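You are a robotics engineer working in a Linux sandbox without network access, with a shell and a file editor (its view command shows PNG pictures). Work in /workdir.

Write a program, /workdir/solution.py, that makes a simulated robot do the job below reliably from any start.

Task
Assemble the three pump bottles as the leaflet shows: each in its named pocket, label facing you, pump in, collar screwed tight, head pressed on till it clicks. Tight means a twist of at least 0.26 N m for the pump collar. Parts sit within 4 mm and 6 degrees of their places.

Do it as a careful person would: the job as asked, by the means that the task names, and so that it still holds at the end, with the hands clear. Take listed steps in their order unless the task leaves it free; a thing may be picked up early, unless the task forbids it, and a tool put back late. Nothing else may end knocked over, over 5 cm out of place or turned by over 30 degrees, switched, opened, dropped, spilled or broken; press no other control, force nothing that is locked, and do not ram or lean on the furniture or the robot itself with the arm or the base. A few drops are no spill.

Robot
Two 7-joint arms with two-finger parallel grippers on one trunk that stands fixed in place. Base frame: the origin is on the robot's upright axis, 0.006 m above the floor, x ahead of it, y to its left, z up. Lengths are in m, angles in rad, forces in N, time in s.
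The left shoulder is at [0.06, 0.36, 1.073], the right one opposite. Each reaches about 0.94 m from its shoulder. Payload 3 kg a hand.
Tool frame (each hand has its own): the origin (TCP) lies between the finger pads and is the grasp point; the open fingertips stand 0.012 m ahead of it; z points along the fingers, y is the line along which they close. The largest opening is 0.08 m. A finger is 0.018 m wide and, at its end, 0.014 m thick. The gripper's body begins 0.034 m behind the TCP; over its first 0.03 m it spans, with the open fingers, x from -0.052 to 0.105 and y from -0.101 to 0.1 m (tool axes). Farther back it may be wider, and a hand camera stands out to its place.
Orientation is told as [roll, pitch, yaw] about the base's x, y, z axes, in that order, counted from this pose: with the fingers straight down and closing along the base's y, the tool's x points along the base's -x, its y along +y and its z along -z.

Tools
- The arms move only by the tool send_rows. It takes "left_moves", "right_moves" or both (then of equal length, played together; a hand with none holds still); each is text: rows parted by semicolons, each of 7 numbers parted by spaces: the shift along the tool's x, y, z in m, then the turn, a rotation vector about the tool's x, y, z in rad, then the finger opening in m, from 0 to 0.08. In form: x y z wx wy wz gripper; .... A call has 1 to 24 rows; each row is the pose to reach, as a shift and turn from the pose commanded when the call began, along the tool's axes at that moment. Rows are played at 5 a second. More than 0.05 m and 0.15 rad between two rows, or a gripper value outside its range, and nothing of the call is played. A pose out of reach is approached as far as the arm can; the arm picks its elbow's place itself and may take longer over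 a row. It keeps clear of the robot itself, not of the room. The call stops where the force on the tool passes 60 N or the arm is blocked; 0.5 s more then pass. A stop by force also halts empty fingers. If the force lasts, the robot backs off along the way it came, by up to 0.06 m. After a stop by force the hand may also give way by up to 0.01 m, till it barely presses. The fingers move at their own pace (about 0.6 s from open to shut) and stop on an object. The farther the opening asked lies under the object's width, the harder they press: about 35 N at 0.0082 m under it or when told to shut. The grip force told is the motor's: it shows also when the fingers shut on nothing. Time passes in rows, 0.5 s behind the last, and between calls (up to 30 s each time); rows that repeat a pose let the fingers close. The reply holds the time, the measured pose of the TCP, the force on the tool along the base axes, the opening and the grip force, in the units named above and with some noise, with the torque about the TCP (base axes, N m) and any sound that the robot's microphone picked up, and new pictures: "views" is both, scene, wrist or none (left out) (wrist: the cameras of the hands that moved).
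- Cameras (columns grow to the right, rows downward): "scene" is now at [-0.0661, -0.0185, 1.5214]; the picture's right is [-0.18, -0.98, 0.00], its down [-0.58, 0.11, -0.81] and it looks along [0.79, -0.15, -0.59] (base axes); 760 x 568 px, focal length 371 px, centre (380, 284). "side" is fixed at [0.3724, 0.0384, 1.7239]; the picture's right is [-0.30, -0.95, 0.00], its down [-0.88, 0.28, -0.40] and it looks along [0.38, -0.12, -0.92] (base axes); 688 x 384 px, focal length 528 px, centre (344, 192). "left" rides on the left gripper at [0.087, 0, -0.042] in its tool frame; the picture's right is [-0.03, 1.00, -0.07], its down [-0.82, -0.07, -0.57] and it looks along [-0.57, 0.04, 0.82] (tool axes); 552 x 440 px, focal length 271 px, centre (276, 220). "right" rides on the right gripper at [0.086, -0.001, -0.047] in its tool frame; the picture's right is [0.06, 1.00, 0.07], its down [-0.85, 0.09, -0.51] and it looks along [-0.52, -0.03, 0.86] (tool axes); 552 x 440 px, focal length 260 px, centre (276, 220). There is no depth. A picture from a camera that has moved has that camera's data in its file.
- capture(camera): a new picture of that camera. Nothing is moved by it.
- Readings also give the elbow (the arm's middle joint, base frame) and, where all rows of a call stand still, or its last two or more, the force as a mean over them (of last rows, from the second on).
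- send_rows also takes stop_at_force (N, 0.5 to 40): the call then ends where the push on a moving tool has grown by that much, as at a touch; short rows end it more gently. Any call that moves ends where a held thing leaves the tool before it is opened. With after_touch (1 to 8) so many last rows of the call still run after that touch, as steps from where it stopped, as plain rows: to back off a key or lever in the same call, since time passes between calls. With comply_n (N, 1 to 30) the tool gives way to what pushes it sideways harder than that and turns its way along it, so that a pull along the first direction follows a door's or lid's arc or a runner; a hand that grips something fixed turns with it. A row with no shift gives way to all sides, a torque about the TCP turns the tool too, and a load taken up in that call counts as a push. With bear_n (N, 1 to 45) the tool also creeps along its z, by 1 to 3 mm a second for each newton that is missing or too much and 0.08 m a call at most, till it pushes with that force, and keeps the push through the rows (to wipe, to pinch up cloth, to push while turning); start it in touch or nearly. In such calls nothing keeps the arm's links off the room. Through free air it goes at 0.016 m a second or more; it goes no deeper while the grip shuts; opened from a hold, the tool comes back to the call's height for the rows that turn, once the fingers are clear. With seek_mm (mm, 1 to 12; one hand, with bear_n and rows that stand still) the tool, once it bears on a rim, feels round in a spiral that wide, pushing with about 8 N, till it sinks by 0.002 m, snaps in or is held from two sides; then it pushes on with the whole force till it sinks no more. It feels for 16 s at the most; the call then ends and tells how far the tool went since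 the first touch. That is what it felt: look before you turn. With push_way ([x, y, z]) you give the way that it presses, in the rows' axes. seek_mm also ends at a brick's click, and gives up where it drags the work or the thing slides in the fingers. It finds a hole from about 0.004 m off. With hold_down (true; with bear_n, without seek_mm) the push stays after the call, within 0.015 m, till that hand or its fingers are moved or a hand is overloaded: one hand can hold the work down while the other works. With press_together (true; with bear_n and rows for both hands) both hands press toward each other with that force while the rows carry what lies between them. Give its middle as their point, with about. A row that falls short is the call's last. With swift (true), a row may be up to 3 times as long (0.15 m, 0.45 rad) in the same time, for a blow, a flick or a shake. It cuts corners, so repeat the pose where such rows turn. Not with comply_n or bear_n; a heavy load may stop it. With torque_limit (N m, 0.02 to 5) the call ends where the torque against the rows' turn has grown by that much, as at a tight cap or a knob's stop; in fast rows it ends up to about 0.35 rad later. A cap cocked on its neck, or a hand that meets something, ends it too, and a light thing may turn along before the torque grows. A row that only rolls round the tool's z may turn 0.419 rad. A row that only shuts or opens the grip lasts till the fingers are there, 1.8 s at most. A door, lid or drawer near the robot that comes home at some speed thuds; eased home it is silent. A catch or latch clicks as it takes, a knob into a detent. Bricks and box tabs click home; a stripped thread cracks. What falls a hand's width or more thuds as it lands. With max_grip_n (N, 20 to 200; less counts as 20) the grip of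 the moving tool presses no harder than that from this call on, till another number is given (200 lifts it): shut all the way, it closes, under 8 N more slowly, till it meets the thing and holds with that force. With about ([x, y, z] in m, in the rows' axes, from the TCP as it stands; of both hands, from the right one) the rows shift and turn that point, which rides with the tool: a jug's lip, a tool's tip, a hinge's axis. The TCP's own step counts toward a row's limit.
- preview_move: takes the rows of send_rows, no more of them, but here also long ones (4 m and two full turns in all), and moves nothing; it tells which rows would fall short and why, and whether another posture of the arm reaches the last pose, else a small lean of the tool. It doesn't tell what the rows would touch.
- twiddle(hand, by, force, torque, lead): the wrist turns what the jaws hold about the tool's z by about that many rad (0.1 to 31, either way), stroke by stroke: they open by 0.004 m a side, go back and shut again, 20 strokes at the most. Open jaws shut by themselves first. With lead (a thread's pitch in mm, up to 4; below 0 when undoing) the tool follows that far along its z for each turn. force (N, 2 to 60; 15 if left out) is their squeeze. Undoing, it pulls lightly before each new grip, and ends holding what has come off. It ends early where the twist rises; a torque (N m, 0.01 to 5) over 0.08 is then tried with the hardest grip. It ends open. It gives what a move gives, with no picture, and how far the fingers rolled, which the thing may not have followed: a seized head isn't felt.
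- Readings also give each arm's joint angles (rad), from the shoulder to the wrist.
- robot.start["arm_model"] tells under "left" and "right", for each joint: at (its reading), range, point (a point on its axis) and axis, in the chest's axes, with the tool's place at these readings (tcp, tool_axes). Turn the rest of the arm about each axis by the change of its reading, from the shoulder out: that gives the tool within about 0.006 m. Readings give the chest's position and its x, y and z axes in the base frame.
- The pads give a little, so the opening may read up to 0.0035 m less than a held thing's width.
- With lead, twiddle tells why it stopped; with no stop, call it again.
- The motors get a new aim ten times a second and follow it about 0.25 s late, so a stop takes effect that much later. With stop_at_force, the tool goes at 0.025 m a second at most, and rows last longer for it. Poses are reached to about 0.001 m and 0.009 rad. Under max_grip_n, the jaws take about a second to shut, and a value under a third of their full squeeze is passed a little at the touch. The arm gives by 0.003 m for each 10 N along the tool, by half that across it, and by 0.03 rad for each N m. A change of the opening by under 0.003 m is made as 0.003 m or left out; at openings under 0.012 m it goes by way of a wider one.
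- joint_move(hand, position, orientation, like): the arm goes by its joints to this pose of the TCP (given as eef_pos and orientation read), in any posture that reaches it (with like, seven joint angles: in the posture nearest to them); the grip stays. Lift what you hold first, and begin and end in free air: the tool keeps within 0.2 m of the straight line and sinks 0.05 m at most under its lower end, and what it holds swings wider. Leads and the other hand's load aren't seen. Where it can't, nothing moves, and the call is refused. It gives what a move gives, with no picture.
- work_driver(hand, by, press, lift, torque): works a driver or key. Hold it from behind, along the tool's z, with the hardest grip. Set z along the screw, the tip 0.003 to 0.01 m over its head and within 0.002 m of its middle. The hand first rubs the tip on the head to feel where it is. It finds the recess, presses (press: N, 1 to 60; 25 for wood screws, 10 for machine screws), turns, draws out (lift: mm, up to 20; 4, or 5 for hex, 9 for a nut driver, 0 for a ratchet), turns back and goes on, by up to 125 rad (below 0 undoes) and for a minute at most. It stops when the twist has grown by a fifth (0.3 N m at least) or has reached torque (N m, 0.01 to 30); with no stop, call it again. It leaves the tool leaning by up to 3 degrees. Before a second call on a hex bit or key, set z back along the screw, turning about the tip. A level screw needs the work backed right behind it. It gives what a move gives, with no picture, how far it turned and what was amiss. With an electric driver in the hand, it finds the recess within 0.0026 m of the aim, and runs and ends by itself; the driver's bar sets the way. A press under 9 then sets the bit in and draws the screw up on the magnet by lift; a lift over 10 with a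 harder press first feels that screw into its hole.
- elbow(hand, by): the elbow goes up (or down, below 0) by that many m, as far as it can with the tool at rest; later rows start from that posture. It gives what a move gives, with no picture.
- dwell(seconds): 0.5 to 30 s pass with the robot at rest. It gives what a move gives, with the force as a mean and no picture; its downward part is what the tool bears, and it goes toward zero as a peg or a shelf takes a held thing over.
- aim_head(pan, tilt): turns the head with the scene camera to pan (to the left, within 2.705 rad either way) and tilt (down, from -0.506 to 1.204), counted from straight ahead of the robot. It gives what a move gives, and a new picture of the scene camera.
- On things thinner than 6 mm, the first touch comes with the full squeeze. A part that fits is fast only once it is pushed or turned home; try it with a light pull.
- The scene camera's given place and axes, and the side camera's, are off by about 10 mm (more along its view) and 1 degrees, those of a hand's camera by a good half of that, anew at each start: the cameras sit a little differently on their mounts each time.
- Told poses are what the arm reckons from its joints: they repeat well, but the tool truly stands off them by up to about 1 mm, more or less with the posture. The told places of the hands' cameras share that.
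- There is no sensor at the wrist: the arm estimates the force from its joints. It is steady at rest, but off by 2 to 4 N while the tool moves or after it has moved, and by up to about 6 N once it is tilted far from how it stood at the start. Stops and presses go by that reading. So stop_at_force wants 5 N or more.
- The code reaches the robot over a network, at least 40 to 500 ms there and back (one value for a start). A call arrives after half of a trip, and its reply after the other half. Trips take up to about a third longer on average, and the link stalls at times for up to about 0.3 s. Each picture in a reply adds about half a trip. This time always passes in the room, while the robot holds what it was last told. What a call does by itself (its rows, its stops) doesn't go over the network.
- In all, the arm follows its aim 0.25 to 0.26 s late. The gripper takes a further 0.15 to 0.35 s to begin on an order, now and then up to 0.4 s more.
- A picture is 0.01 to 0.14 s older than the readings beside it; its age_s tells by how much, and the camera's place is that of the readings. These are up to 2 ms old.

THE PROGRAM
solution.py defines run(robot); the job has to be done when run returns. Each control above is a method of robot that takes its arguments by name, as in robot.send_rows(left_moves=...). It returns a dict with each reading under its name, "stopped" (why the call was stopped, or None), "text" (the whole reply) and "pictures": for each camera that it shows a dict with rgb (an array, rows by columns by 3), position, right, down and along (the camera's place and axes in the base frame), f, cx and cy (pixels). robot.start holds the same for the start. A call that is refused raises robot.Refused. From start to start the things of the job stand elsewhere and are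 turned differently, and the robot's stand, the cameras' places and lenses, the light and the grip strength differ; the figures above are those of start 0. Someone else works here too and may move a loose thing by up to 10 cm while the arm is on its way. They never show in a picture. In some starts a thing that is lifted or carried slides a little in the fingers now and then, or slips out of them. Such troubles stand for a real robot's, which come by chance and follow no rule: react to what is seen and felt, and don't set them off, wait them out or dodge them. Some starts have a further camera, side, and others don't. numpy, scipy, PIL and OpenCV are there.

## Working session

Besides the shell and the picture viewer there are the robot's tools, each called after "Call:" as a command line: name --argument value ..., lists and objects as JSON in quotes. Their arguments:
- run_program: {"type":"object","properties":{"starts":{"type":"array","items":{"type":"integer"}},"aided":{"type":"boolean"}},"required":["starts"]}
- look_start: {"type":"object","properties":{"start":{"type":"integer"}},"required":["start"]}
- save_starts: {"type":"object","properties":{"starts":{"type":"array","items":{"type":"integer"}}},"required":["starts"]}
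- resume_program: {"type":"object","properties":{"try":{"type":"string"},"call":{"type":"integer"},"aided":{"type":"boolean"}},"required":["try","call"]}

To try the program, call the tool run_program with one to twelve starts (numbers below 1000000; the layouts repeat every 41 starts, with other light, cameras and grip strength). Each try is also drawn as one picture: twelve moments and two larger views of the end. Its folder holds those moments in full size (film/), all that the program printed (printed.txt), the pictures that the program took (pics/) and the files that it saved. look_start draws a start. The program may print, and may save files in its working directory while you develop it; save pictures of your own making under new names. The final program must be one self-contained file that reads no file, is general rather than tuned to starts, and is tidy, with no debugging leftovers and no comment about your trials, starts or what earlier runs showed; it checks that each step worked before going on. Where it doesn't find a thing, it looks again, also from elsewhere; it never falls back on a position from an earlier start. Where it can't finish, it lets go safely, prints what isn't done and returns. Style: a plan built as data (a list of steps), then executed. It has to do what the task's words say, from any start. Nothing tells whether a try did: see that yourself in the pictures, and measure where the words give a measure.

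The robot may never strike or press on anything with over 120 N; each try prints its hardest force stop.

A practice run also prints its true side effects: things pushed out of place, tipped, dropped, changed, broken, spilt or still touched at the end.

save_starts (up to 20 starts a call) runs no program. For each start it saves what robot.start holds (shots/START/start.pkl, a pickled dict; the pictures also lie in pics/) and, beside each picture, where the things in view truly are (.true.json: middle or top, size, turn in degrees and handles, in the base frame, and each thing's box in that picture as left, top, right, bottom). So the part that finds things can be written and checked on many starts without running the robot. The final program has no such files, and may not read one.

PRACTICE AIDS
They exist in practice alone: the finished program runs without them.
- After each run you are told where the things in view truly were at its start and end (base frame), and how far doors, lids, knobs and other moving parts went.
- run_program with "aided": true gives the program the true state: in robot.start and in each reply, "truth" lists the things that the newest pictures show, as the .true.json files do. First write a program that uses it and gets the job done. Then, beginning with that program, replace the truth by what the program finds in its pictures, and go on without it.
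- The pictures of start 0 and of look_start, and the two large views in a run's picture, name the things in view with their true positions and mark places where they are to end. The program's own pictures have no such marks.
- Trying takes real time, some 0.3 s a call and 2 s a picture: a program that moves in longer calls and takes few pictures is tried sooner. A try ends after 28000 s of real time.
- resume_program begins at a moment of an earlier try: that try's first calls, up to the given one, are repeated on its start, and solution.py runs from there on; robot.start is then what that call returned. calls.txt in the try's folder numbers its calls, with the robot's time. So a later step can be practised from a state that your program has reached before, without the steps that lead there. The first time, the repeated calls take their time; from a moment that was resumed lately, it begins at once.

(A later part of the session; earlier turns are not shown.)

View /workdir/view/a.png

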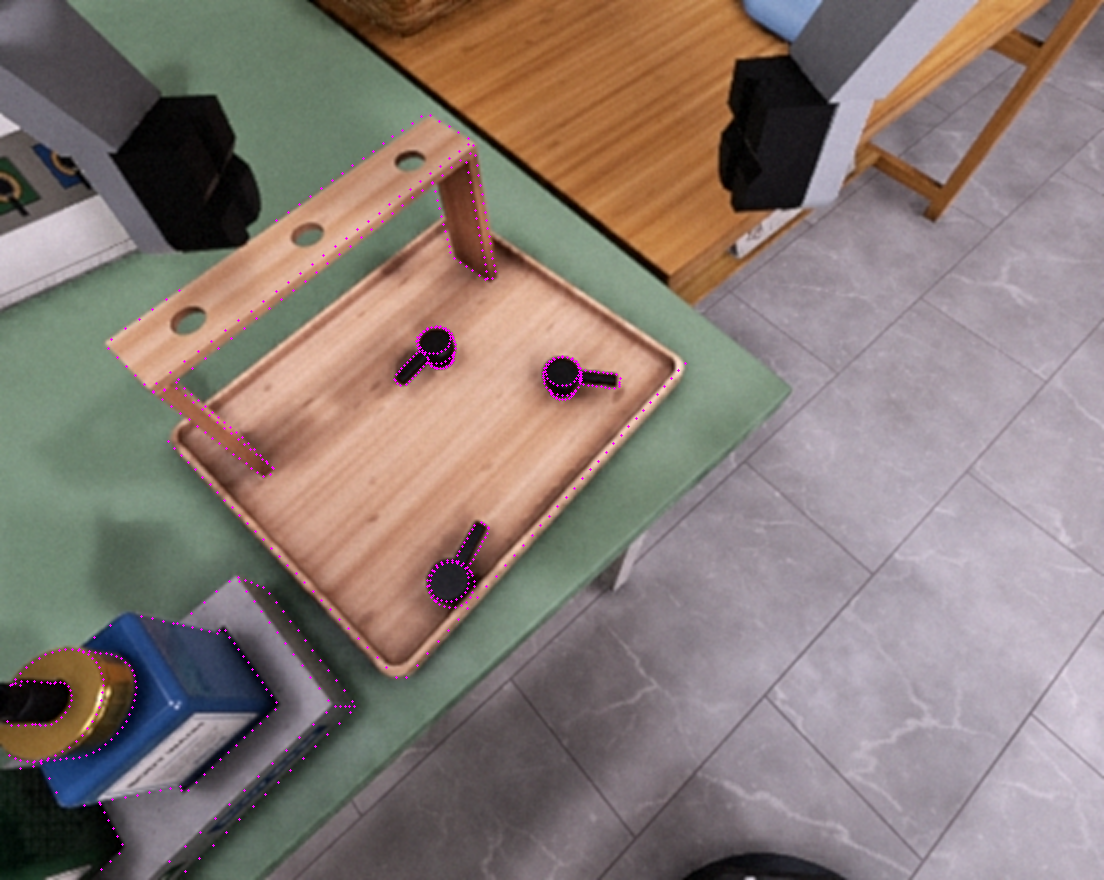

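```bash
cd /workdir && ls && wc -l src/*.py && cat build.sh && cat src/10_geometry.py src/15_shapes.py src/16_parts.py
```

```text
build.sh
dev
ex.sh
pics
resume.sh
runs
shots
solution.py
src
start0
t2.sh
tr.sh
view
   110 src/10_geometry.py
   152 src/15_shapes.py
    51 src/16_parts.py
   235 src/20_arm.py
   228 src/30_vision.py
   311 src/40_bench.py
   316 src/50_plan.py
   274 src/60_hands.py
   354 src/70_job.py
  2031 total
#!/bin/bash
cd /workdir; cat src/*.py > solution.py; [ "$1" = final ] || cat dev/trace.py >> solution.py; python -c "import solution"
"""Assemble three pump bottles in a stone holder.

The holder is set down with its name plates toward the robot. Then, as on the leaflet, come the
bottles, the pumps, the collars and the heads. Everything is found with the hand cameras, by
fitting the outlines of the parts to the pictures. Lengths are in m, angles in rad.
"""
import contextlib
import copy
import functools
import itertools
from dataclasses import dataclass, field, replace

import cv2
import numpy as np
from scipy import linalg, ndimage
from scipy.spatial.distance import cdist
from scipy.spatial.transform import Rotation


class Trouble(Exception):
    """A step did not work; it may be tried again."""


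class OutOfReach(Trouble):
    """No hand can take a part from where it is."""


# ---------------------------------------------------------------- poses (4 x 4 matrices)

X, Y, Z = np.eye(3)
ALL_ROUND = np.arange(24) * np.pi / 12


def pose(at=(0, 0, 0), turn=(0, 0, 0)):
    """The pose with this origin and this rotation vector."""
    result = np.eye(4)
    result[:3, :3] = cv2.Rodrigues(np.asarray(turn, float))[0]
    result[:3, 3] = at
    return result


def upright(x, y, z, yaw=0.0):
    return pose((x, y, z), yaw * Z)


def shifted(frame, by):
    return pose(by) @ frame


def inverse(frame):
    return np.linalg.inv(frame)


def carry(frame, points):
    return np.asarray(points) @ frame[:3, :3].T + frame[:3, 3]


def turn_of(frame):
    return Rotation.from_matrix(frame[:3, :3]).as_rotvec()


def yaw_of(frame):
    return np.arctan2(frame[1, 0] - frame[0, 1], frame[0, 0] + frame[1, 1])


def tilt_of(frame):
    return np.arccos(np.clip(frame[2, 2], -1, 1))


def apart(first, second):
    """Horizontal distance of two poses."""
    return np.hypot(*(first[:2, 3] - second[:2, 3]))


def wrap(angle, period=2 * np.pi):
    return (angle + period / 2) % period - period / 2


def norm(vectors):
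    return np.linalg.norm(vectors, axis=-1)


def unit(vectors):
    return vectors / np.maximum(norm(vectors), 1e-9)[..., None]


def dot(first, second):
    return np.sum(first * second, axis=-1)


def level(angle):
    """Horizontal unit vectors."""
    return np.stack([np.cos(angle), np.sin(angle), np.zeros_like(angle)], axis=-1)


def angle_between(first, second):
    return np.arctan2(norm(np.cross(first, second)), dot(first, second))


def swing(start, end):
    """The shortest rotation vector from one direction to another."""
    return unit(np.cross(start, end)) * angle_between(start, end)


FINGERS_DOWN = pose(turn=np.pi * Y)


def tool_pose(at, yaw=0.0, lean=0.0):
    """Fingers down at a point; a positive lean lowers the camera's side of the hand."""
    return pose(at, yaw * Z) @ pose(turn=-lean * Y) @ FINGERS_DOWN


# ---------------------------------------------------------------- shapes

PAINTS = ("plain", "black", "pale", "wood", "brass", "brown", "green", "blue")
EDGE = np.dtype([("point", float, 3), ("direction", float, 3), ("faces", float, (2, 3)), ("sharp", bool),
                 ("rounding", float), ("margin", float), ("paint", int), ("length", float)])


class Prism:
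    """An upright convex prism: its planes and points along its edges. Without a paint, it isn't looked for."""

    def __init__(self, outline, low, high, paint, rounding=0.0, creases=True):
        foot, top = (np.column_stack([outline, np.full(len(outline), z)]) for z in (low, high))
        following = np.roll(np.arange(len(outline)), -1)
        sides = unit(np.cross(foot[following] - foot, Z))
        self.rounding = rounding
        self.normals = np.vstack([sides, Z, -Z])
        self.offsets = np.append(dot(sides, foot), [high, -low]) + rounding
        self.centre = (foot + top).mean(axis=0) / 2
        self.radius = norm(top - self.centre).max() + rounding

        spacing = np.clip(self.radius / 8, 0.003, 0.008)
        margin = np.clip(0.4 * np.min(dot(sides, foot - self.centre) + rounding), self.radius / 14, 0.009)
        edges = []
        for this, then in enumerate(following):
            for start, end, face, sharp in ((foot[this], foot[then], -Z, creases),
                                            (top[this], top[then], Z, creases),
                                            (foot[then], top[then], sides[then], creases and len(outline) == 4)):
                count = int(norm(end - start) / spacing + 0.8)
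                edges += [(start + (end - start) * (index + 0.5) / count, unit(end - start), (sides[this], face),
                           sharp, rounding, margin, PAINTS.index(paint) if paint else -1, norm(end - start) / count)
                          for index in range(count)]
        self.edges = np.array(edges, EDGE)

    def moved(self, frame):
        other, turn = copy.deepcopy(self), frame[:3, :3].T
        other.centre, other.normals = carry(frame, self.centre), self.normals @ turn
        other.offsets += other.normals @ frame[:3, 3]
        other.edges["point"] = carry(frame, self.edges["point"])
        for name in ("direction", "faces"):
            other.edges[name] = self.edges[name] @ turn
        return other

    def distance(self, points):
        return np.max(points @ self.normals.T - self.offsets, axis=-1)

    def hides(self, eye, points):
        """Whether the lines from the eye to the points pass through the prism."""
        gap = self.normals @ eye - self.offsets + 0.0005 + 0.3 * self.rounding
        rate = (points - eye) @ self.normals.T + 1e-12
        cut = -gap / rate
        return np.max(np.where(rate < 0, cut, 0), axis=1) < np.min(np.where(rate > 0, cut, 1), axis=1, initial=1)


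def box(length, width, low, high, paint="plain", x=0.0, y=0.0, rounding=0.0):
    corners = np.array([(-1, -1), (1, -1), (1, 1), (-1, 1)]) * (length / 2 - rounding, width / 2 - rounding)
    return Prism(corners + (x, y), low + rounding, high - rounding, paint, rounding, high > low and not rounding)


def rod(radius, low, high, paint="plain"):
    return Prism(1.005 * radius * level(ALL_ROUND)[:, :2], low, high, paint, creases=paint != "black")


class Shape:
    """Prisms that make up a body; it looks the same after a turn by period, and can rest turned by its falls."""

    def __init__(self, *prisms, period=2 * np.pi, falls=()):
        self.prisms, self.period, self.falls = prisms, period, falls
        edges = np.concatenate([prism.edges for prism in prisms])
        self.edges = edges[edges["paint"] >= 0]
        points = edges["point"] + edges["rounding"][:, None] * edges["faces"].sum(axis=1)
        points = np.vstack([points + share * edges["length"][:, None] * edges["direction"]
                            for share in (-0.5, 0.5, -0.17, 0.17)])
        self.points = points[np.unique(np.round(points / 0.0025), axis=0, return_index=True)[1]]
        self.grain = max(np.percentile(self.edges["margin"], 60), 0.003)

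    def yaws(self):
        """Turns close enough to each other for one of them to match any picture."""
        step = 2 * self.grain / norm(self.points[:, :2]).max()
        return np.linspace(0, self.period, int(self.period / min(step, 0.2)) + 1, endpoint=False)


@dataclass(eq=False)
class Thing:
    name: str
    shape: Shape
    pose: np.ndarray = field(default_factory=pose)
    scale: float = 1.0
    rests_on: object = None
    agreement: float = 0.0
    lost: bool = False
    blank_sides: object = 0.0
    failed_grips: tuple = ()

    @property
    def kind(self):
        return self.name.split()[-1]

    @property
    def at(self):
        return self.pose[:3, 3]

    @property
    def lying(self):
        return tilt_of(self.pose) > 0.7

    def to_base(self, points):
        return carry(self.pose, self.scale * np.asarray(points))

    def to_own(self, points):
        return (points - self.at) @ self.pose[:3, :3] / self.scale

    def fallen(self, turn):
        """The pose in which the thing, turned so, touches the ground over the origin."""
        points = self.scale * carry(pose(turn=turn), self.shape.points)
        return pose(-np.append(points[:, :2].mean(axis=0), points[:, 2].min()), turn)

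    def stances(self):
        """The poses in which the thing can rest, the upright one first."""
        return [pose(), *map(self.fallen, self.shape.falls)]

    def joined(self, others):
        """This thing and others as one body."""
        prisms = [prism.moved(pose(self.to_own(other.at), turn_of(inverse(self.pose) @ other.pose)))
                  for other in others for prism in other.shape.prisms]
        return replace(self, shape=Shape(*self.shape.prisms, *prisms)) if others else self

    def hides(self, eye, points):
        eye, points = self.to_own(eye), self.to_own(points)
        rays = unit(points - eye)
        hidden = np.zeros(len(points), bool)
        for prism in self.shape.prisms:
            toward = prism.centre - eye
            near = (rays @ toward) ** 2 > toward @ toward - prism.radius ** 2
            if near.any():
                hidden[near] |= prism.hides(eye, points[near])
        return hidden

    def outline(self, eye):
        """The edges that face the eye, in the base frame; only those on the silhouette keep their paint."""
        edges = self.shape.edges
        rays = unit(self.to_own(eye) - edges["point"])
        facing = np.sum(dot(edges["faces"], rays[:, None]) > 0, axis=1)
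        across = np.cross(edges["direction"], rays)
        shown = ((facing == 1) | ((facing == 2) & edges["sharp"])) & (norm(across) > 0.15)
        edges, across = edges[shown], unit(across[shown])
        outward = np.sign(dot(across, edges["faces"].sum(axis=1)))[:, None]
        edges["point"] = self.to_base(edges["point"] + edges["rounding"][:, None] * outward * across)
        edges["direction"] = outward * edges["direction"] @ self.pose[:3, :3].T
        edges["paint"] *= facing[shown] == 1
        return edges[~self.hides(eye, edges["point"])]


# ---------------------------------------------------------------- the kit and the hand
# Nominal sizes; the kit's true scale is measured. A part's front is its -y.

POCKET_PITCH, POCKET_FLOOR, HOLDER_TOP = 0.084, 0.010, 0.036
BOTTLE_TOP, STEM_TOP, PUMP_GRIP, TUBE_LENGTH = 0.116, 0.036, 0.0175, 0.108
TRAY_FLOOR, RACK_LINE, RACK_TOP = 0.005, 0.065, 0.120
NECK_WIDTH, COLLAR_WIDTH, COLLAR_LOOSE, COLLAR_TIGHT, THREAD_PITCH = 0.0274, 0.036, 0.0054, 0.0123, 0.0033
NECK_FLATS = ALL_ROUND[1::2]
HEAD_WIDTH, HEAD_LENGTH, HEAD_GRIP, HEAD_TOP, HEAD_DEPTH = 0.025, 0.05, 0.019, 0.022, 0.0093
SKIRT_WIDTH, SPOUT_DROOP = 0.018, 0.22
FINGERTIP = 0.012
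COLOURS = ("brown", "green", "blue")
ROW, SIDES = (-1, 0, 1), (-1, 1)

HOLDER = Shape(box(0.2596, 0.0916, 0.0007, HOLDER_TOP, "pale"),
               *(box(0.0533, 0.0533, HOLDER_TOP, HOLDER_TOP, "black", x=place * POCKET_PITCH) for place in ROW),
               period=np.pi)
BOTTLES = {colour: Shape(box(0.052, 0.052, 0, 0.1, colour, rounding=0.006), rod(0.0137, 0.1, 0.1155),
                         rod(0.0091, BOTTLE_TOP, BOTTLE_TOP, "black"), period=np.pi / 2, falls=[np.pi / 2 * X])
           for colour in COLOURS}
SHOULDERS = np.array([(0.018 * x, 0.018 * y, z) for x in ROW for y in ROW for z in (0.09, 0.098)])
PUMP = Shape(rod(0.0024, -TUBE_LENGTH, -0.04), rod(0.0075, -0.032, 0), rod(0.0134, 0, 0.002, "pale"),
             rod(0.0066, 0.002, 0.0188, "black"), rod(0.0054, 0.018, 0.027, "black"),
             rod(0.0034, 0.026, 0.0352, "black"), period=0)
COLLAR = Shape(rod(0.018, 0, 0.017, "brass"), rod(0.0071, 0.017, 0.017, "black"), period=0)
HEAD = Shape(rod(SKIRT_WIDTH / 2, 0.0005, 0.012, "black"), rod(HEAD_WIDTH / 2, 0.012, 0.0208, "black"),
             box(0.008, 0.026, 0.0142, 0.0212, "black", y=-0.025, rounding=0.0015),
             rod(0.011, HEAD_TOP, HEAD_TOP), rod(SKIRT_WIDTH / 2, 0, 0), rod(0.0044, 0.0005, 0.0005),
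             falls=[0.46 * X, *(turn_of(pose(turn=SPOUT_DROOP * X) @ pose(turn=side * np.pi / 2 * Y))
                                for side in SIDES), np.pi * Y])
PUMP_TRAY = Shape(box(0.27, 0.23, 0.0135, 0.0135, "wood"), box(0.22, 0.04, 0.114, RACK_TOP, "wood", y=RACK_LINE),
                  *(box(0.008, 0.04, TRAY_FLOOR, 0.114, x=side * 0.106, y=RACK_LINE) for side in SIDES),
                  *(box(0.005, 0.23, 0, 0.016, None, x=side * 0.1325) for side in SIDES),
                  *(box(0.27, 0.005, 0, 0.016, None, y=side * 0.1125) for side in SIDES))

HAND_BODY = (box(0.044, 0.208, -0.100, -0.034), box(0.064, 0.07, -0.105, -0.06),
             box(0.032, 0.034, -0.080, -0.043, x=-0.036), box(0.04, 0.028, -0.085, -0.046, x=0.1),
             box(0.07, 0.028, -0.095, -0.070, x=0.055), box(0.06, 0.18, -0.135, -0.100),
             *(Prism(radius * level(np.arange(8) * np.pi / 4)[:, :2], low, high, "plain")
               for radius, low, high in ((0.048, -0.18, -0.105), (0.06, -0.27, -0.18))))
HAND_CORNERS = np.array([(x, side * y, z) for side in SIDES for x, y, z in (
    (0.009, 0.03, 0.012), (-0.009, 0.03, 0.012), (0.022, 0.104, -0.034), (-0.022, 0.104, -0.034),
    (0.12, 0.014, -0.046), (-0.052, 0.017, -0.043), (0.055, 0.04, -0.27), (-0.055, 0.04, -0.27))])


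@functools.lru_cache(maxsize=None)
def fingers_at(opening):
    return [box(width, thickness, low, high, y=side * (opening + thickness) / 2) for side in SIDES
            for width, thickness, low, high in ((0.018, 0.015, -0.008, 0.012), (0.021, 0.027, -0.034, -0.008))]
```

```bash
cd /workdir && cat src/40_bench.py
```

```text
# ---------------------------------------------------------------- what is known of the table

SEEN, CLEARLY_SEEN = 0.42, 0.65
STANDING = np.diag((0.02, 0.02, 0, 0, 0, 0.3))
LYING = np.diag((0.02, 0.02, 0.005, 0.2, 0.2, 0.3))
FLOATING = np.diag((0.03, 0.03, 0.02, 0, 0, 0.3))
ON_AXIS = np.diag((0.0001, 0.0001, 0.01, 0, 0, 0.1))
COCKED = np.diag((0.0005, 0.0005, 0.001, 0.1, 0.1, 0.1))
HELD_FIRM = np.diag((0, 0.0005, 0.003, 0, 0, 0))
HELD_PUSHED = np.diag((0.003, 0.0005, 0.003, 0, 0, 0))
HELD_TURNED = np.diag((0.0002, 0.0005, 0.003, 0.01, 0.1, 0.1))
MOUNT_SLACK = (0.005, 0.007)
CELL = 0.005
GROUND = np.stack(np.meshgrid(np.arange(0.4, 1.1, CELL), np.arange(-0.6, 0.8, CELL), 0, indexing="ij"), -1)[:, :, 0]


def ground_cells(points):
    cells = np.round((points[..., :2] - GROUND[0, 0, :2]) / CELL).astype(int)
    return tuple(np.clip(cells[..., axis], 0, GROUND.shape[axis] - 1) for axis in range(2))


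def front_grid(xs, zs, depth):
    """Points on a thing's front, in its own frame, row by row."""
    return np.array([[(x, -depth, z) for x in xs] for z in zs])


class Bench:
    """Where the things are, and where there is room."""

    def __init__(self):
        self.things, self.table, self.scale = [], 0.0, 1.0
        self.holder = self.tray = None
        self.order = COLOURS
        self.room = np.zeros(GROUND.shape[:2])
        self.backdrop = self.bottle_spots = np.zeros((0, 3))

    def named(self, name):
        return next(thing for thing in self.things if thing.name == name)

    def load(self, thing):
        """Everything that rests on a thing."""
        direct = [other for other in self.things if other.rests_on is thing]
        return direct + [more for other in direct for more in self.load(other)]

    def move(self, thing, to):
        change = to @ inverse(thing.pose)
        for each in (thing, *self.load(thing)):
            each.pose = change @ each.pose

    def pocket(self, place):
        """A bottle's pose in the holder's frame."""
        return pose(self.scale * (place * POCKET_PITCH * X + POCKET_FLOOR * Z))

    def add(self, names, shape, views, at, reach, rests_on=None):
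        """Find so many standing things of a shape around a point."""
        sample = Thing(names[0], shape, scale=self.scale, rests_on=rests_on)
        stances = [upright(*at, yaw) for yaw in shape.yaws()]
        sightings, found = search(sample, views, self.things, stances, reach, FLOATING, tries=3 * len(names) + 1), []
        for seen in sorted(sightings, key=lambda seen: -agreement(seen, views, self.things, by_paint=0.6)):
            if seen.agreement > 0.7 * SEEN and all(apart(seen.pose, other.pose) > 0.02 for other in found):
                found.append(seen)
        if len(found) < len(names):
            raise Trouble(f"the {names[len(found)]} is not to be seen")
        found = [replace(seen, name=name, pose=upright(*seen.at[:2], at[2], yaw_of(seen.pose)))
                 for seen, name in zip(found, names)]
        self.things += found
        return found

    def find_holder(self, views):
        stances = [upright(0.77, 0.1, height, yaw) for height in (0.70, 0.74, 0.78) for yaw in HOLDER.yaws()]
        sightings = [seen for view in views[1:-1]
                     for seen in search(Thing("holder", HOLDER), [view], [], stances, 0.24, FLOATING, tries=2)]
        self.holder = max(sightings, key=lambda seen: seen.agreement, default=None)
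        if self.holder is None or self.holder.agreement < SEEN:
            raise Trouble("the holder is not to be seen")
        self.things = [self.holder]
        self.calibrate(views, 0.06)

    def find_parts(self, left_views, right_views):
        (x, y, _), floor = self.holder.at, self.table + TRAY_FLOOR * self.scale
        for colour in COLOURS:
            self.add([f"{colour} bottle"], BOTTLES[colour], left_views, (x - 0.05, y + 0.3, floor), 0.3)
        ordinals = ("first", "second", "third")
        pumps = self.add([f"{which} pump" for which in ordinals], PUMP, right_views,
                         (x, y - 0.3, self.table + RACK_TOP * self.scale), 0.24)
        right, middle, left = sorted((pump.at for pump in pumps), key=lambda at: at[1])
        if norm(left + right - 2 * middle) > 0.02:
            raise Trouble("the pumps are not to be seen in their rack")
        rack = upright(*middle[:2], self.table, np.arctan2(*(right - left)[1::-1]))
        self.tray = Thing("pump tray", PUMP_TRAY, rack @ pose(-RACK_LINE * self.scale * Y), self.scale)
        self.things.append(self.tray)
        for pump in pumps:
            pump.rests_on = self.tray
        for name, shape in (("collar", COLLAR), ("head", HEAD)):
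            self.add([f"{which} {name}" for which in ordinals], shape, right_views,
                     self.tray.to_base((0, -0.03, TRAY_FLOOR)), 0.14, self.tray)

    def calibrate(self, views, reach):
        """Fit the things, their scale, the table's height and the cameras' mounts to all views at once."""
        guides = {}
        for thing, view in itertools.product(self.things, views):
            if thing is not self.tray and len(view.edges(thing, self.things)) > 0.6 * len(thing.outline(view.eye)):
                for seen in search(thing, [view], self.things, [thing.pose], reach, FLOATING, tries=2)[:1]:
                    if seen.agreement > SEEN:
                        guides[thing, view] = seen
        if len({view for _, view in guides}) < len(views) / 2:
            raise Trouble("the pictures do not agree")
        fit(self.things, views, self.things, STANDING, (0.05, 0.1), MOUNT_SLACK, (30, 20, 10, 6, 4, 3), guides)
        fit(self.things, views, self.things, STANDING, (0.01, 0.02), MOUNT_SLACK)
        self.table, self.scale = self.holder.at[2], self.holder.scale

    def set_height(self, table, views):
        """Take the table's height from a touch, and fit the cameras' mounts to that."""
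        for share in (0.5, 1):
            rise = share * (table - self.table)
            self.table += rise
            for thing in self.things:
                thing.pose = shifted(thing.pose, rise * Z)
            fit(self.things, views, self.things, STANDING, (0, 0.02), MOUNT_SLACK)
        self.scale = self.holder.scale

    def map_table(self, views):
        """Note how much bare table there is around each spot, and what stands behind the work."""
        points = (GROUND + self.table * Z).reshape(-1, 3)
        looks, green, wood = np.zeros((3, len(points)))
        table_red, table_blue, _ = tints(TABLE_GREEN)
        for view in views:
            seen, colours = view.sees(points, self.things), view.colours(points)
            red, blue, _ = tints(colours)
            looks += seen
            green += seen & (abs(red - table_red + 0.02) < 0.09) & (abs(blue - table_blue + 0.03) < 0.15)
            wood += seen & (red - blue > 0.3) & (red > 0.05)
        under = [(abs(thing.to_own(points)[:, :2]) < thing.shape.points[:, :2].max(axis=0) + rim).all(axis=1)
                 for thing, rim in ((self.holder, 0.008), (self.tray, 0.004), (self.holder, 0.05))]
        bare = (green > 0.45 * looks) | under[0] | (under[2] & (looks == 0))
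        bare = ndimage.median_filter(bare.reshape(self.room.shape), 5)
        self.room = CELL * ndimage.distance_transform_edt(np.pad(bare & ~under[1].reshape(bare.shape), 1))[1:-1, 1:-1]
        low = bare | ((green + wood > 0.4 * looks) | under[1]).reshape(bare.shape)
        behind = ndimage.binary_opening(~low & (GROUND[..., 0] > self.holder.at[0]), iterations=5)
        behind = np.logical_or.accumulate(ndimage.binary_propagation(behind & (GROUND[..., 0] > 1.0), mask=behind))
        face = GROUND[behind & ~ndimage.binary_erosion(behind, border_value=1)][::2]
        self.backdrop = np.vstack([face + (self.table + height) * Z for height in np.arange(0.03, 0.28, 0.03)])

    def face_tints(self, thing, turn, grid, views):
        """For each view that shows a side of a thing: how squarely it does, and the tints on a grid there."""
        side = replace(thing, pose=thing.pose @ pose(turn=turn * Z))
        points = side.to_base(grid)
        for view in views:
            facing = unit(points.mean(axis=(0, 1)) - view.eye) @ side.pose[:3, 1]
            if facing > 0.25 and view.sees(points.reshape(-1, 3), self.things).all():
                yield facing, np.array(tints(view.colours(points)))

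    def read_label(self, bottle, views):
        """Evidence for the label on each of a bottle's sides: above 0 it is there, at 0 the side is unseen."""
        grid = front_grid(np.linspace(-0.015, 0.015, 7), (0.030, 0.041, 0.083, 0.093), 0.026)
        evidence = np.zeros(4)
        for side in range(4):
            for facing, (_, _, light) in self.face_tints(bottle, side * np.pi / 2, grid, views):
                lighter = min(np.median(light[1] - light[0]), np.median(light[2] - light[3]))
                evidence[side] += facing * np.clip(lighter / 0.08 - 1, -1, 2)
        return evidence

    def read_plates(self, views):
        """Evidence for the name plates on the holder's front and back, with the order of their colours."""
        grid = front_grid(POCKET_PITCH * (np.arange(36) / 12 - 1.5 + 1 / 24), (0.015, 0.024, 0.031), 0.046)
        hues = {"brown": (0.8, -0.3), "green": (-0.8, -0.5), "blue": (-0.4, 0.9)}
        orders = list(itertools.permutations(COLOURS))
        evidence = np.zeros((2, len(orders)))
        for side in range(2):
            for facing, tint in self.face_tints(self.holder, side * np.pi, grid, views):
                plates = np.median((tint[:2, :2].mean(axis=1) - tint[:2, 2]).reshape(2, 3, 12)[..., 2:-2], axis=-1).T
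                match = np.array([np.sum((plates - plates.mean(axis=0)) * [hues[colour] for colour in order])
                                  for order in orders])
                evidence[side] += facing * np.maximum(match / 0.1 - 1, -1)
        return evidence.max(axis=1), orders[evidence.max(axis=0).argmax()]

    def spot(self, thing, views, reach=0.012, stances=None, least=SEEN):
        """Look for a thing, with what rests on it, around where it is believed to be; tells whether it is there."""
        load = self.load(thing)
        for bottle in (other for other in load if other.rests_on is self.holder):
            self.move(bottle, thing.pose @ self.pocket(round(thing.to_own(bottle.at)[0] / POCKET_PITCH)))
        others = [other for other in self.things if other is not thing and other not in load and not other.lost]
        rivals = [other for other in others if other.kind == thing.kind]
        slack = STANDING * (1, 1, 1, 1, 1, thing.shape.period > 0 and thing.rests_on is not self.holder)
        whole, pivot = thing.joined(load), pose(views[0].tool[:3, 3] if load and views else thing.at)
        if stances:
            sightings = [seen for poses in stances for seen in search(
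                whole, views, others, poses, reach, LYING if tilt_of(poses[0]) else slack, tries=6)]
        else:
            sightings = search(whole, views, others, [thing.pose], reach, slack, tries=1) + [
                fitted(whole, pivot @ pose(turn=turn * Z) @ inverse(pivot) @ thing.pose, views, others, slack)
                for turn in ((0, 0.05, -0.05, 0.12, -0.12, 0.2, -0.2, 0.28, -0.28) if slack[5, 5] else (0,))]
            if thing.kind == "bottle" and slack[5, 5]:
                # A bottle's outline changes little with a small turn, so a turn has to show clearly.
                unturned = fitted(whole, thing.pose, views, others, slack * (1, 1, 1, 1, 1, 0))
                sightings = [unturned] + [seen for seen in sightings if seen.agreement > unturned.agreement + 0.035]
        if thing.shape is HEAD:
            sightings = [self.weigh_stance(seen, views, others) for seen in best_first(sightings)[:4]]
        for seen in best_first(sightings):
            thing.agreement = seen.agreement
            if seen.agreement < least:
                break
            if all(apart(seen.pose, rival.pose) > 0.019 * self.scale for rival in rivals):
                turn = 0 if seen.lying else yaw_of(inverse(thing.pose) @ seen.pose)
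                self.move(thing, seen.pose @ pose(turn=(wrap(turn, whole.shape.period or 1e-6) - turn) * Z))
                thing.lost = False
                return True
        return False

    def weigh_stance(self, head, views, others):
        """A head's sighting in the stance that fits best; a mere tip onto the spout has to show clearly."""
        on_tray = np.all(abs(self.tray.to_own(head.at)[:2]) < PUMP_TRAY.points[:, :2].max(axis=0))
        floor = self.tray.to_base(TRAY_FLOOR * Z)[2] if on_tray else head.to_base(HEAD.points)[:, 2].min()
        heading, sightings = np.arctan2(-head.pose[0, 1], head.pose[1, 1]), []
        for stance in head.stances():
            stance = shifted(stance, carry(stance, head.scale * HEAD_GRIP * Z) * (-1, -1, 0))
            poses = [upright(*head.to_base(HEAD_GRIP * Z)[:2], floor, heading + turn) @ stance
                     for turn in (0, 0.2, -0.2)]
            sightings += [fitted(head, poses[0], views, others, STANDING),
                          *search(head, views, others, poses, 0.012, STANDING, tries=1)]
        return max(sightings, key=lambda seen: seen.agreement + (0.04 if seen.lying else -0.11 * tilt_of(seen.pose)))

    def spot_anywhere(self, thing, views, middle, reach):
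        """Look for a thing that stands, or else has fallen over, on the table, on a tray or on the holder."""
        levels = ((0, TRAY_FLOOR), (POCKET_FLOOR, HOLDER_TOP))[:1 + (apart(middle, self.holder.pose) < 0.18)]
        standing = [[middle @ upright(0, 0, floor * self.scale, yaw)
                     for floor in floors for yaw in thing.joined(self.load(thing)).shape.yaws()]
                    for floors in ([(0,)] if thing is self.holder else levels)]
        fallen = [[middle @ upright(0, 0, floor, yaw) @ thing.fallen(share * fall) for yaw in np.arange(35) * 0.18]
                  for floor, share in ((0.003, 1), (HOLDER_TOP, 1), (0.003, 0.75)) for fall in thing.shape.falls[:1]]
        return (self.spot(thing, views, reach, standing, CLEARLY_SEEN if fallen else SEEN)
                or bool(fallen) and self.spot(thing, views, reach, standing + fallen))

    def refresh_tray(self, view):
        """Take the places of the rack and of the parts near the hand anew from a close picture."""
        things = [thing for thing in self.load(self.tray) if apart(thing.pose, view.tool) < 0.1]
        rack = self.tray.to_base([(x, RACK_LINE - 0.021, RACK_TOP + 0.001) for x in np.linspace(-0.1, 0.1, 9)])
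        for thing in things + [self.tray] * bool(view.sees(rack, self.things).mean() > 0.4):
            seen = fitted(thing, thing.pose, [view], self.things, STANDING)
            if seen.agreement > 0.6:
                thing.pose = seen.pose

    def spot_on_axis(self, part, frame, views):
        """The best sighting of a part at a pose or a little above it; a head may also be turned or cocked."""
        slack = ON_AXIS * (1, 1, 1, 1, 1, part.shape.period > 0)
        turns = (0, 0.2, -0.2, 0.4, -0.4, 0.6, -0.6) if part.shape is HEAD else (0,)
        sightings = [fitted(part, frame @ upright(0, 0, rise, turn), views, self.things, slack)
                     for rise in (-0.003, 0, 0.003, 0.006, 0.009) for turn in turns]
        if part.shape is HEAD and best_first(sightings)[0].agreement < SEEN:
            sightings += [fitted(part, frame @ pose(0.007 * Z, 0.25 * level(way)), views, self.things, COCKED)
                          for way in ALL_ROUND[::4]]
        return best_first(sightings)[0]

    def spot_in_hand(self, arm, view):
        """See whether the held part has slid between the fingers, or has turned.

        A collar is seen edge on, which tells too little of its distance from the camera.
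        """
        part, tool = arm.held, arm.pose
        axes = linalg.block_diag(np.column_stack([tool[:3, :2], Z]), tool[:3, :3])
        axes[:3] += np.cross(axes[3:].T, part.at - tool[:3, 3]).T
        axes[:, 5] *= part.shape.period > 0
        slid = [shifted(part.pose, -drop * Z) for drop in (0, 0.003, 0.006, 0.009)]
        pushed = [shifted(guess, 0.004 * side * tool[:3, 0])
                  for guess in slid[:3] for side in SIDES if part.shape is not COLLAR]
        turns = [angle * axis for angle in (0.12, -0.12, 0.26, -0.26) for axis in (Y, Z)[:1 + (part.shape.period > 0)]]
        turned = [tool @ pose(turn=turn) @ inverse(tool) @ guess for guess in slid[::2] for turn in turns]
        cases = ((slid, HELD_FIRM, 0), (pushed, HELD_PUSHED, 0.11), (turned, HELD_TURNED, 0.11))
        doubts = {fitted(part, guess, [view], self.things, axes @ slack): doubt
                  for guesses, slack, doubt in cases for guess in guesses}
        seen = max(doubts, key=lambda seen: seen.agreement - doubts[seen])
        part.agreement = seen.agreement
        if seen.agreement > SEEN:
            part.pose, arm.held_pose = seen.pose, inverse(tool) @ seen.pose

    def free_radius(self, spots, part):
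        """For each spot, the horizontal distance to the nearest foot of anything but this part."""
        points = np.vstack([thing.to_base(thing.shape.points) for thing in self.things if thing is not part])
        return norm((spots[:, None] - points[points[:, 2] < self.table + 0.04])[..., :2]).min(axis=1)

    def within_span(self, tool):
        """Whether a hand stays over the span of the work, beside which a wall may stand."""
        return all((side * carry(tool, HAND_CORNERS)[:, 1]).max()
                   < max(0.57, *(side * thing.at[1] + 0.14 for thing in self.things)) for side in SIDES)

    def clearance_of(self, arm, poses):
        held = arm.held and replace(arm.held, pose=arm.held_pose)
        return self.clearance(poses, max(arm.opening, arm.width), (arm.held,), held).min()

    def clearance(self, poses, opening, ignored=(), held=None):
        """For each tool pose, the least distance of the hand and of what it holds from everything else."""
        points = np.vstack([self.backdrop] + [thing.to_base(thing.shape.points)
                                              for thing in self.things if thing not in ignored])
        bodies = [(pose(), 1.0, (*HAND_BODY, *fingers_at(round(opening, 3))))]
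        if held is not None:
            bodies.append((held.pose, held.scale, held.shape.prisms))
        poses = np.asarray(poses)
        points = points[cdist(poses[:, :3, 3], points).min(axis=0) < 0.29]
        lowest = (poses[:, 2, :3] @ HAND_CORNERS.T).min(axis=1) + poses[:, 2, 3]
        gaps = np.minimum(0.05, 0.008 + lowest - self.table - TRAY_FLOOR)
        for offset, scale, prisms in bodies:
            centres = scale * np.array([prism.centre for prism in prisms])
            radii = scale * np.array([prism.radius for prism in prisms])
            for index, frame in enumerate(poses @ offset):
                for prism, close in zip(prisms, cdist(carry(frame, centres), points) < radii[:, None] + 0.025):
                    if close.any():
                        own = (points[close] - frame[:3, 3]) @ frame[:3, :3] / scale
                        gaps[index] = min(gaps[index], scale * prism.distance(own).min())
        return gaps
```

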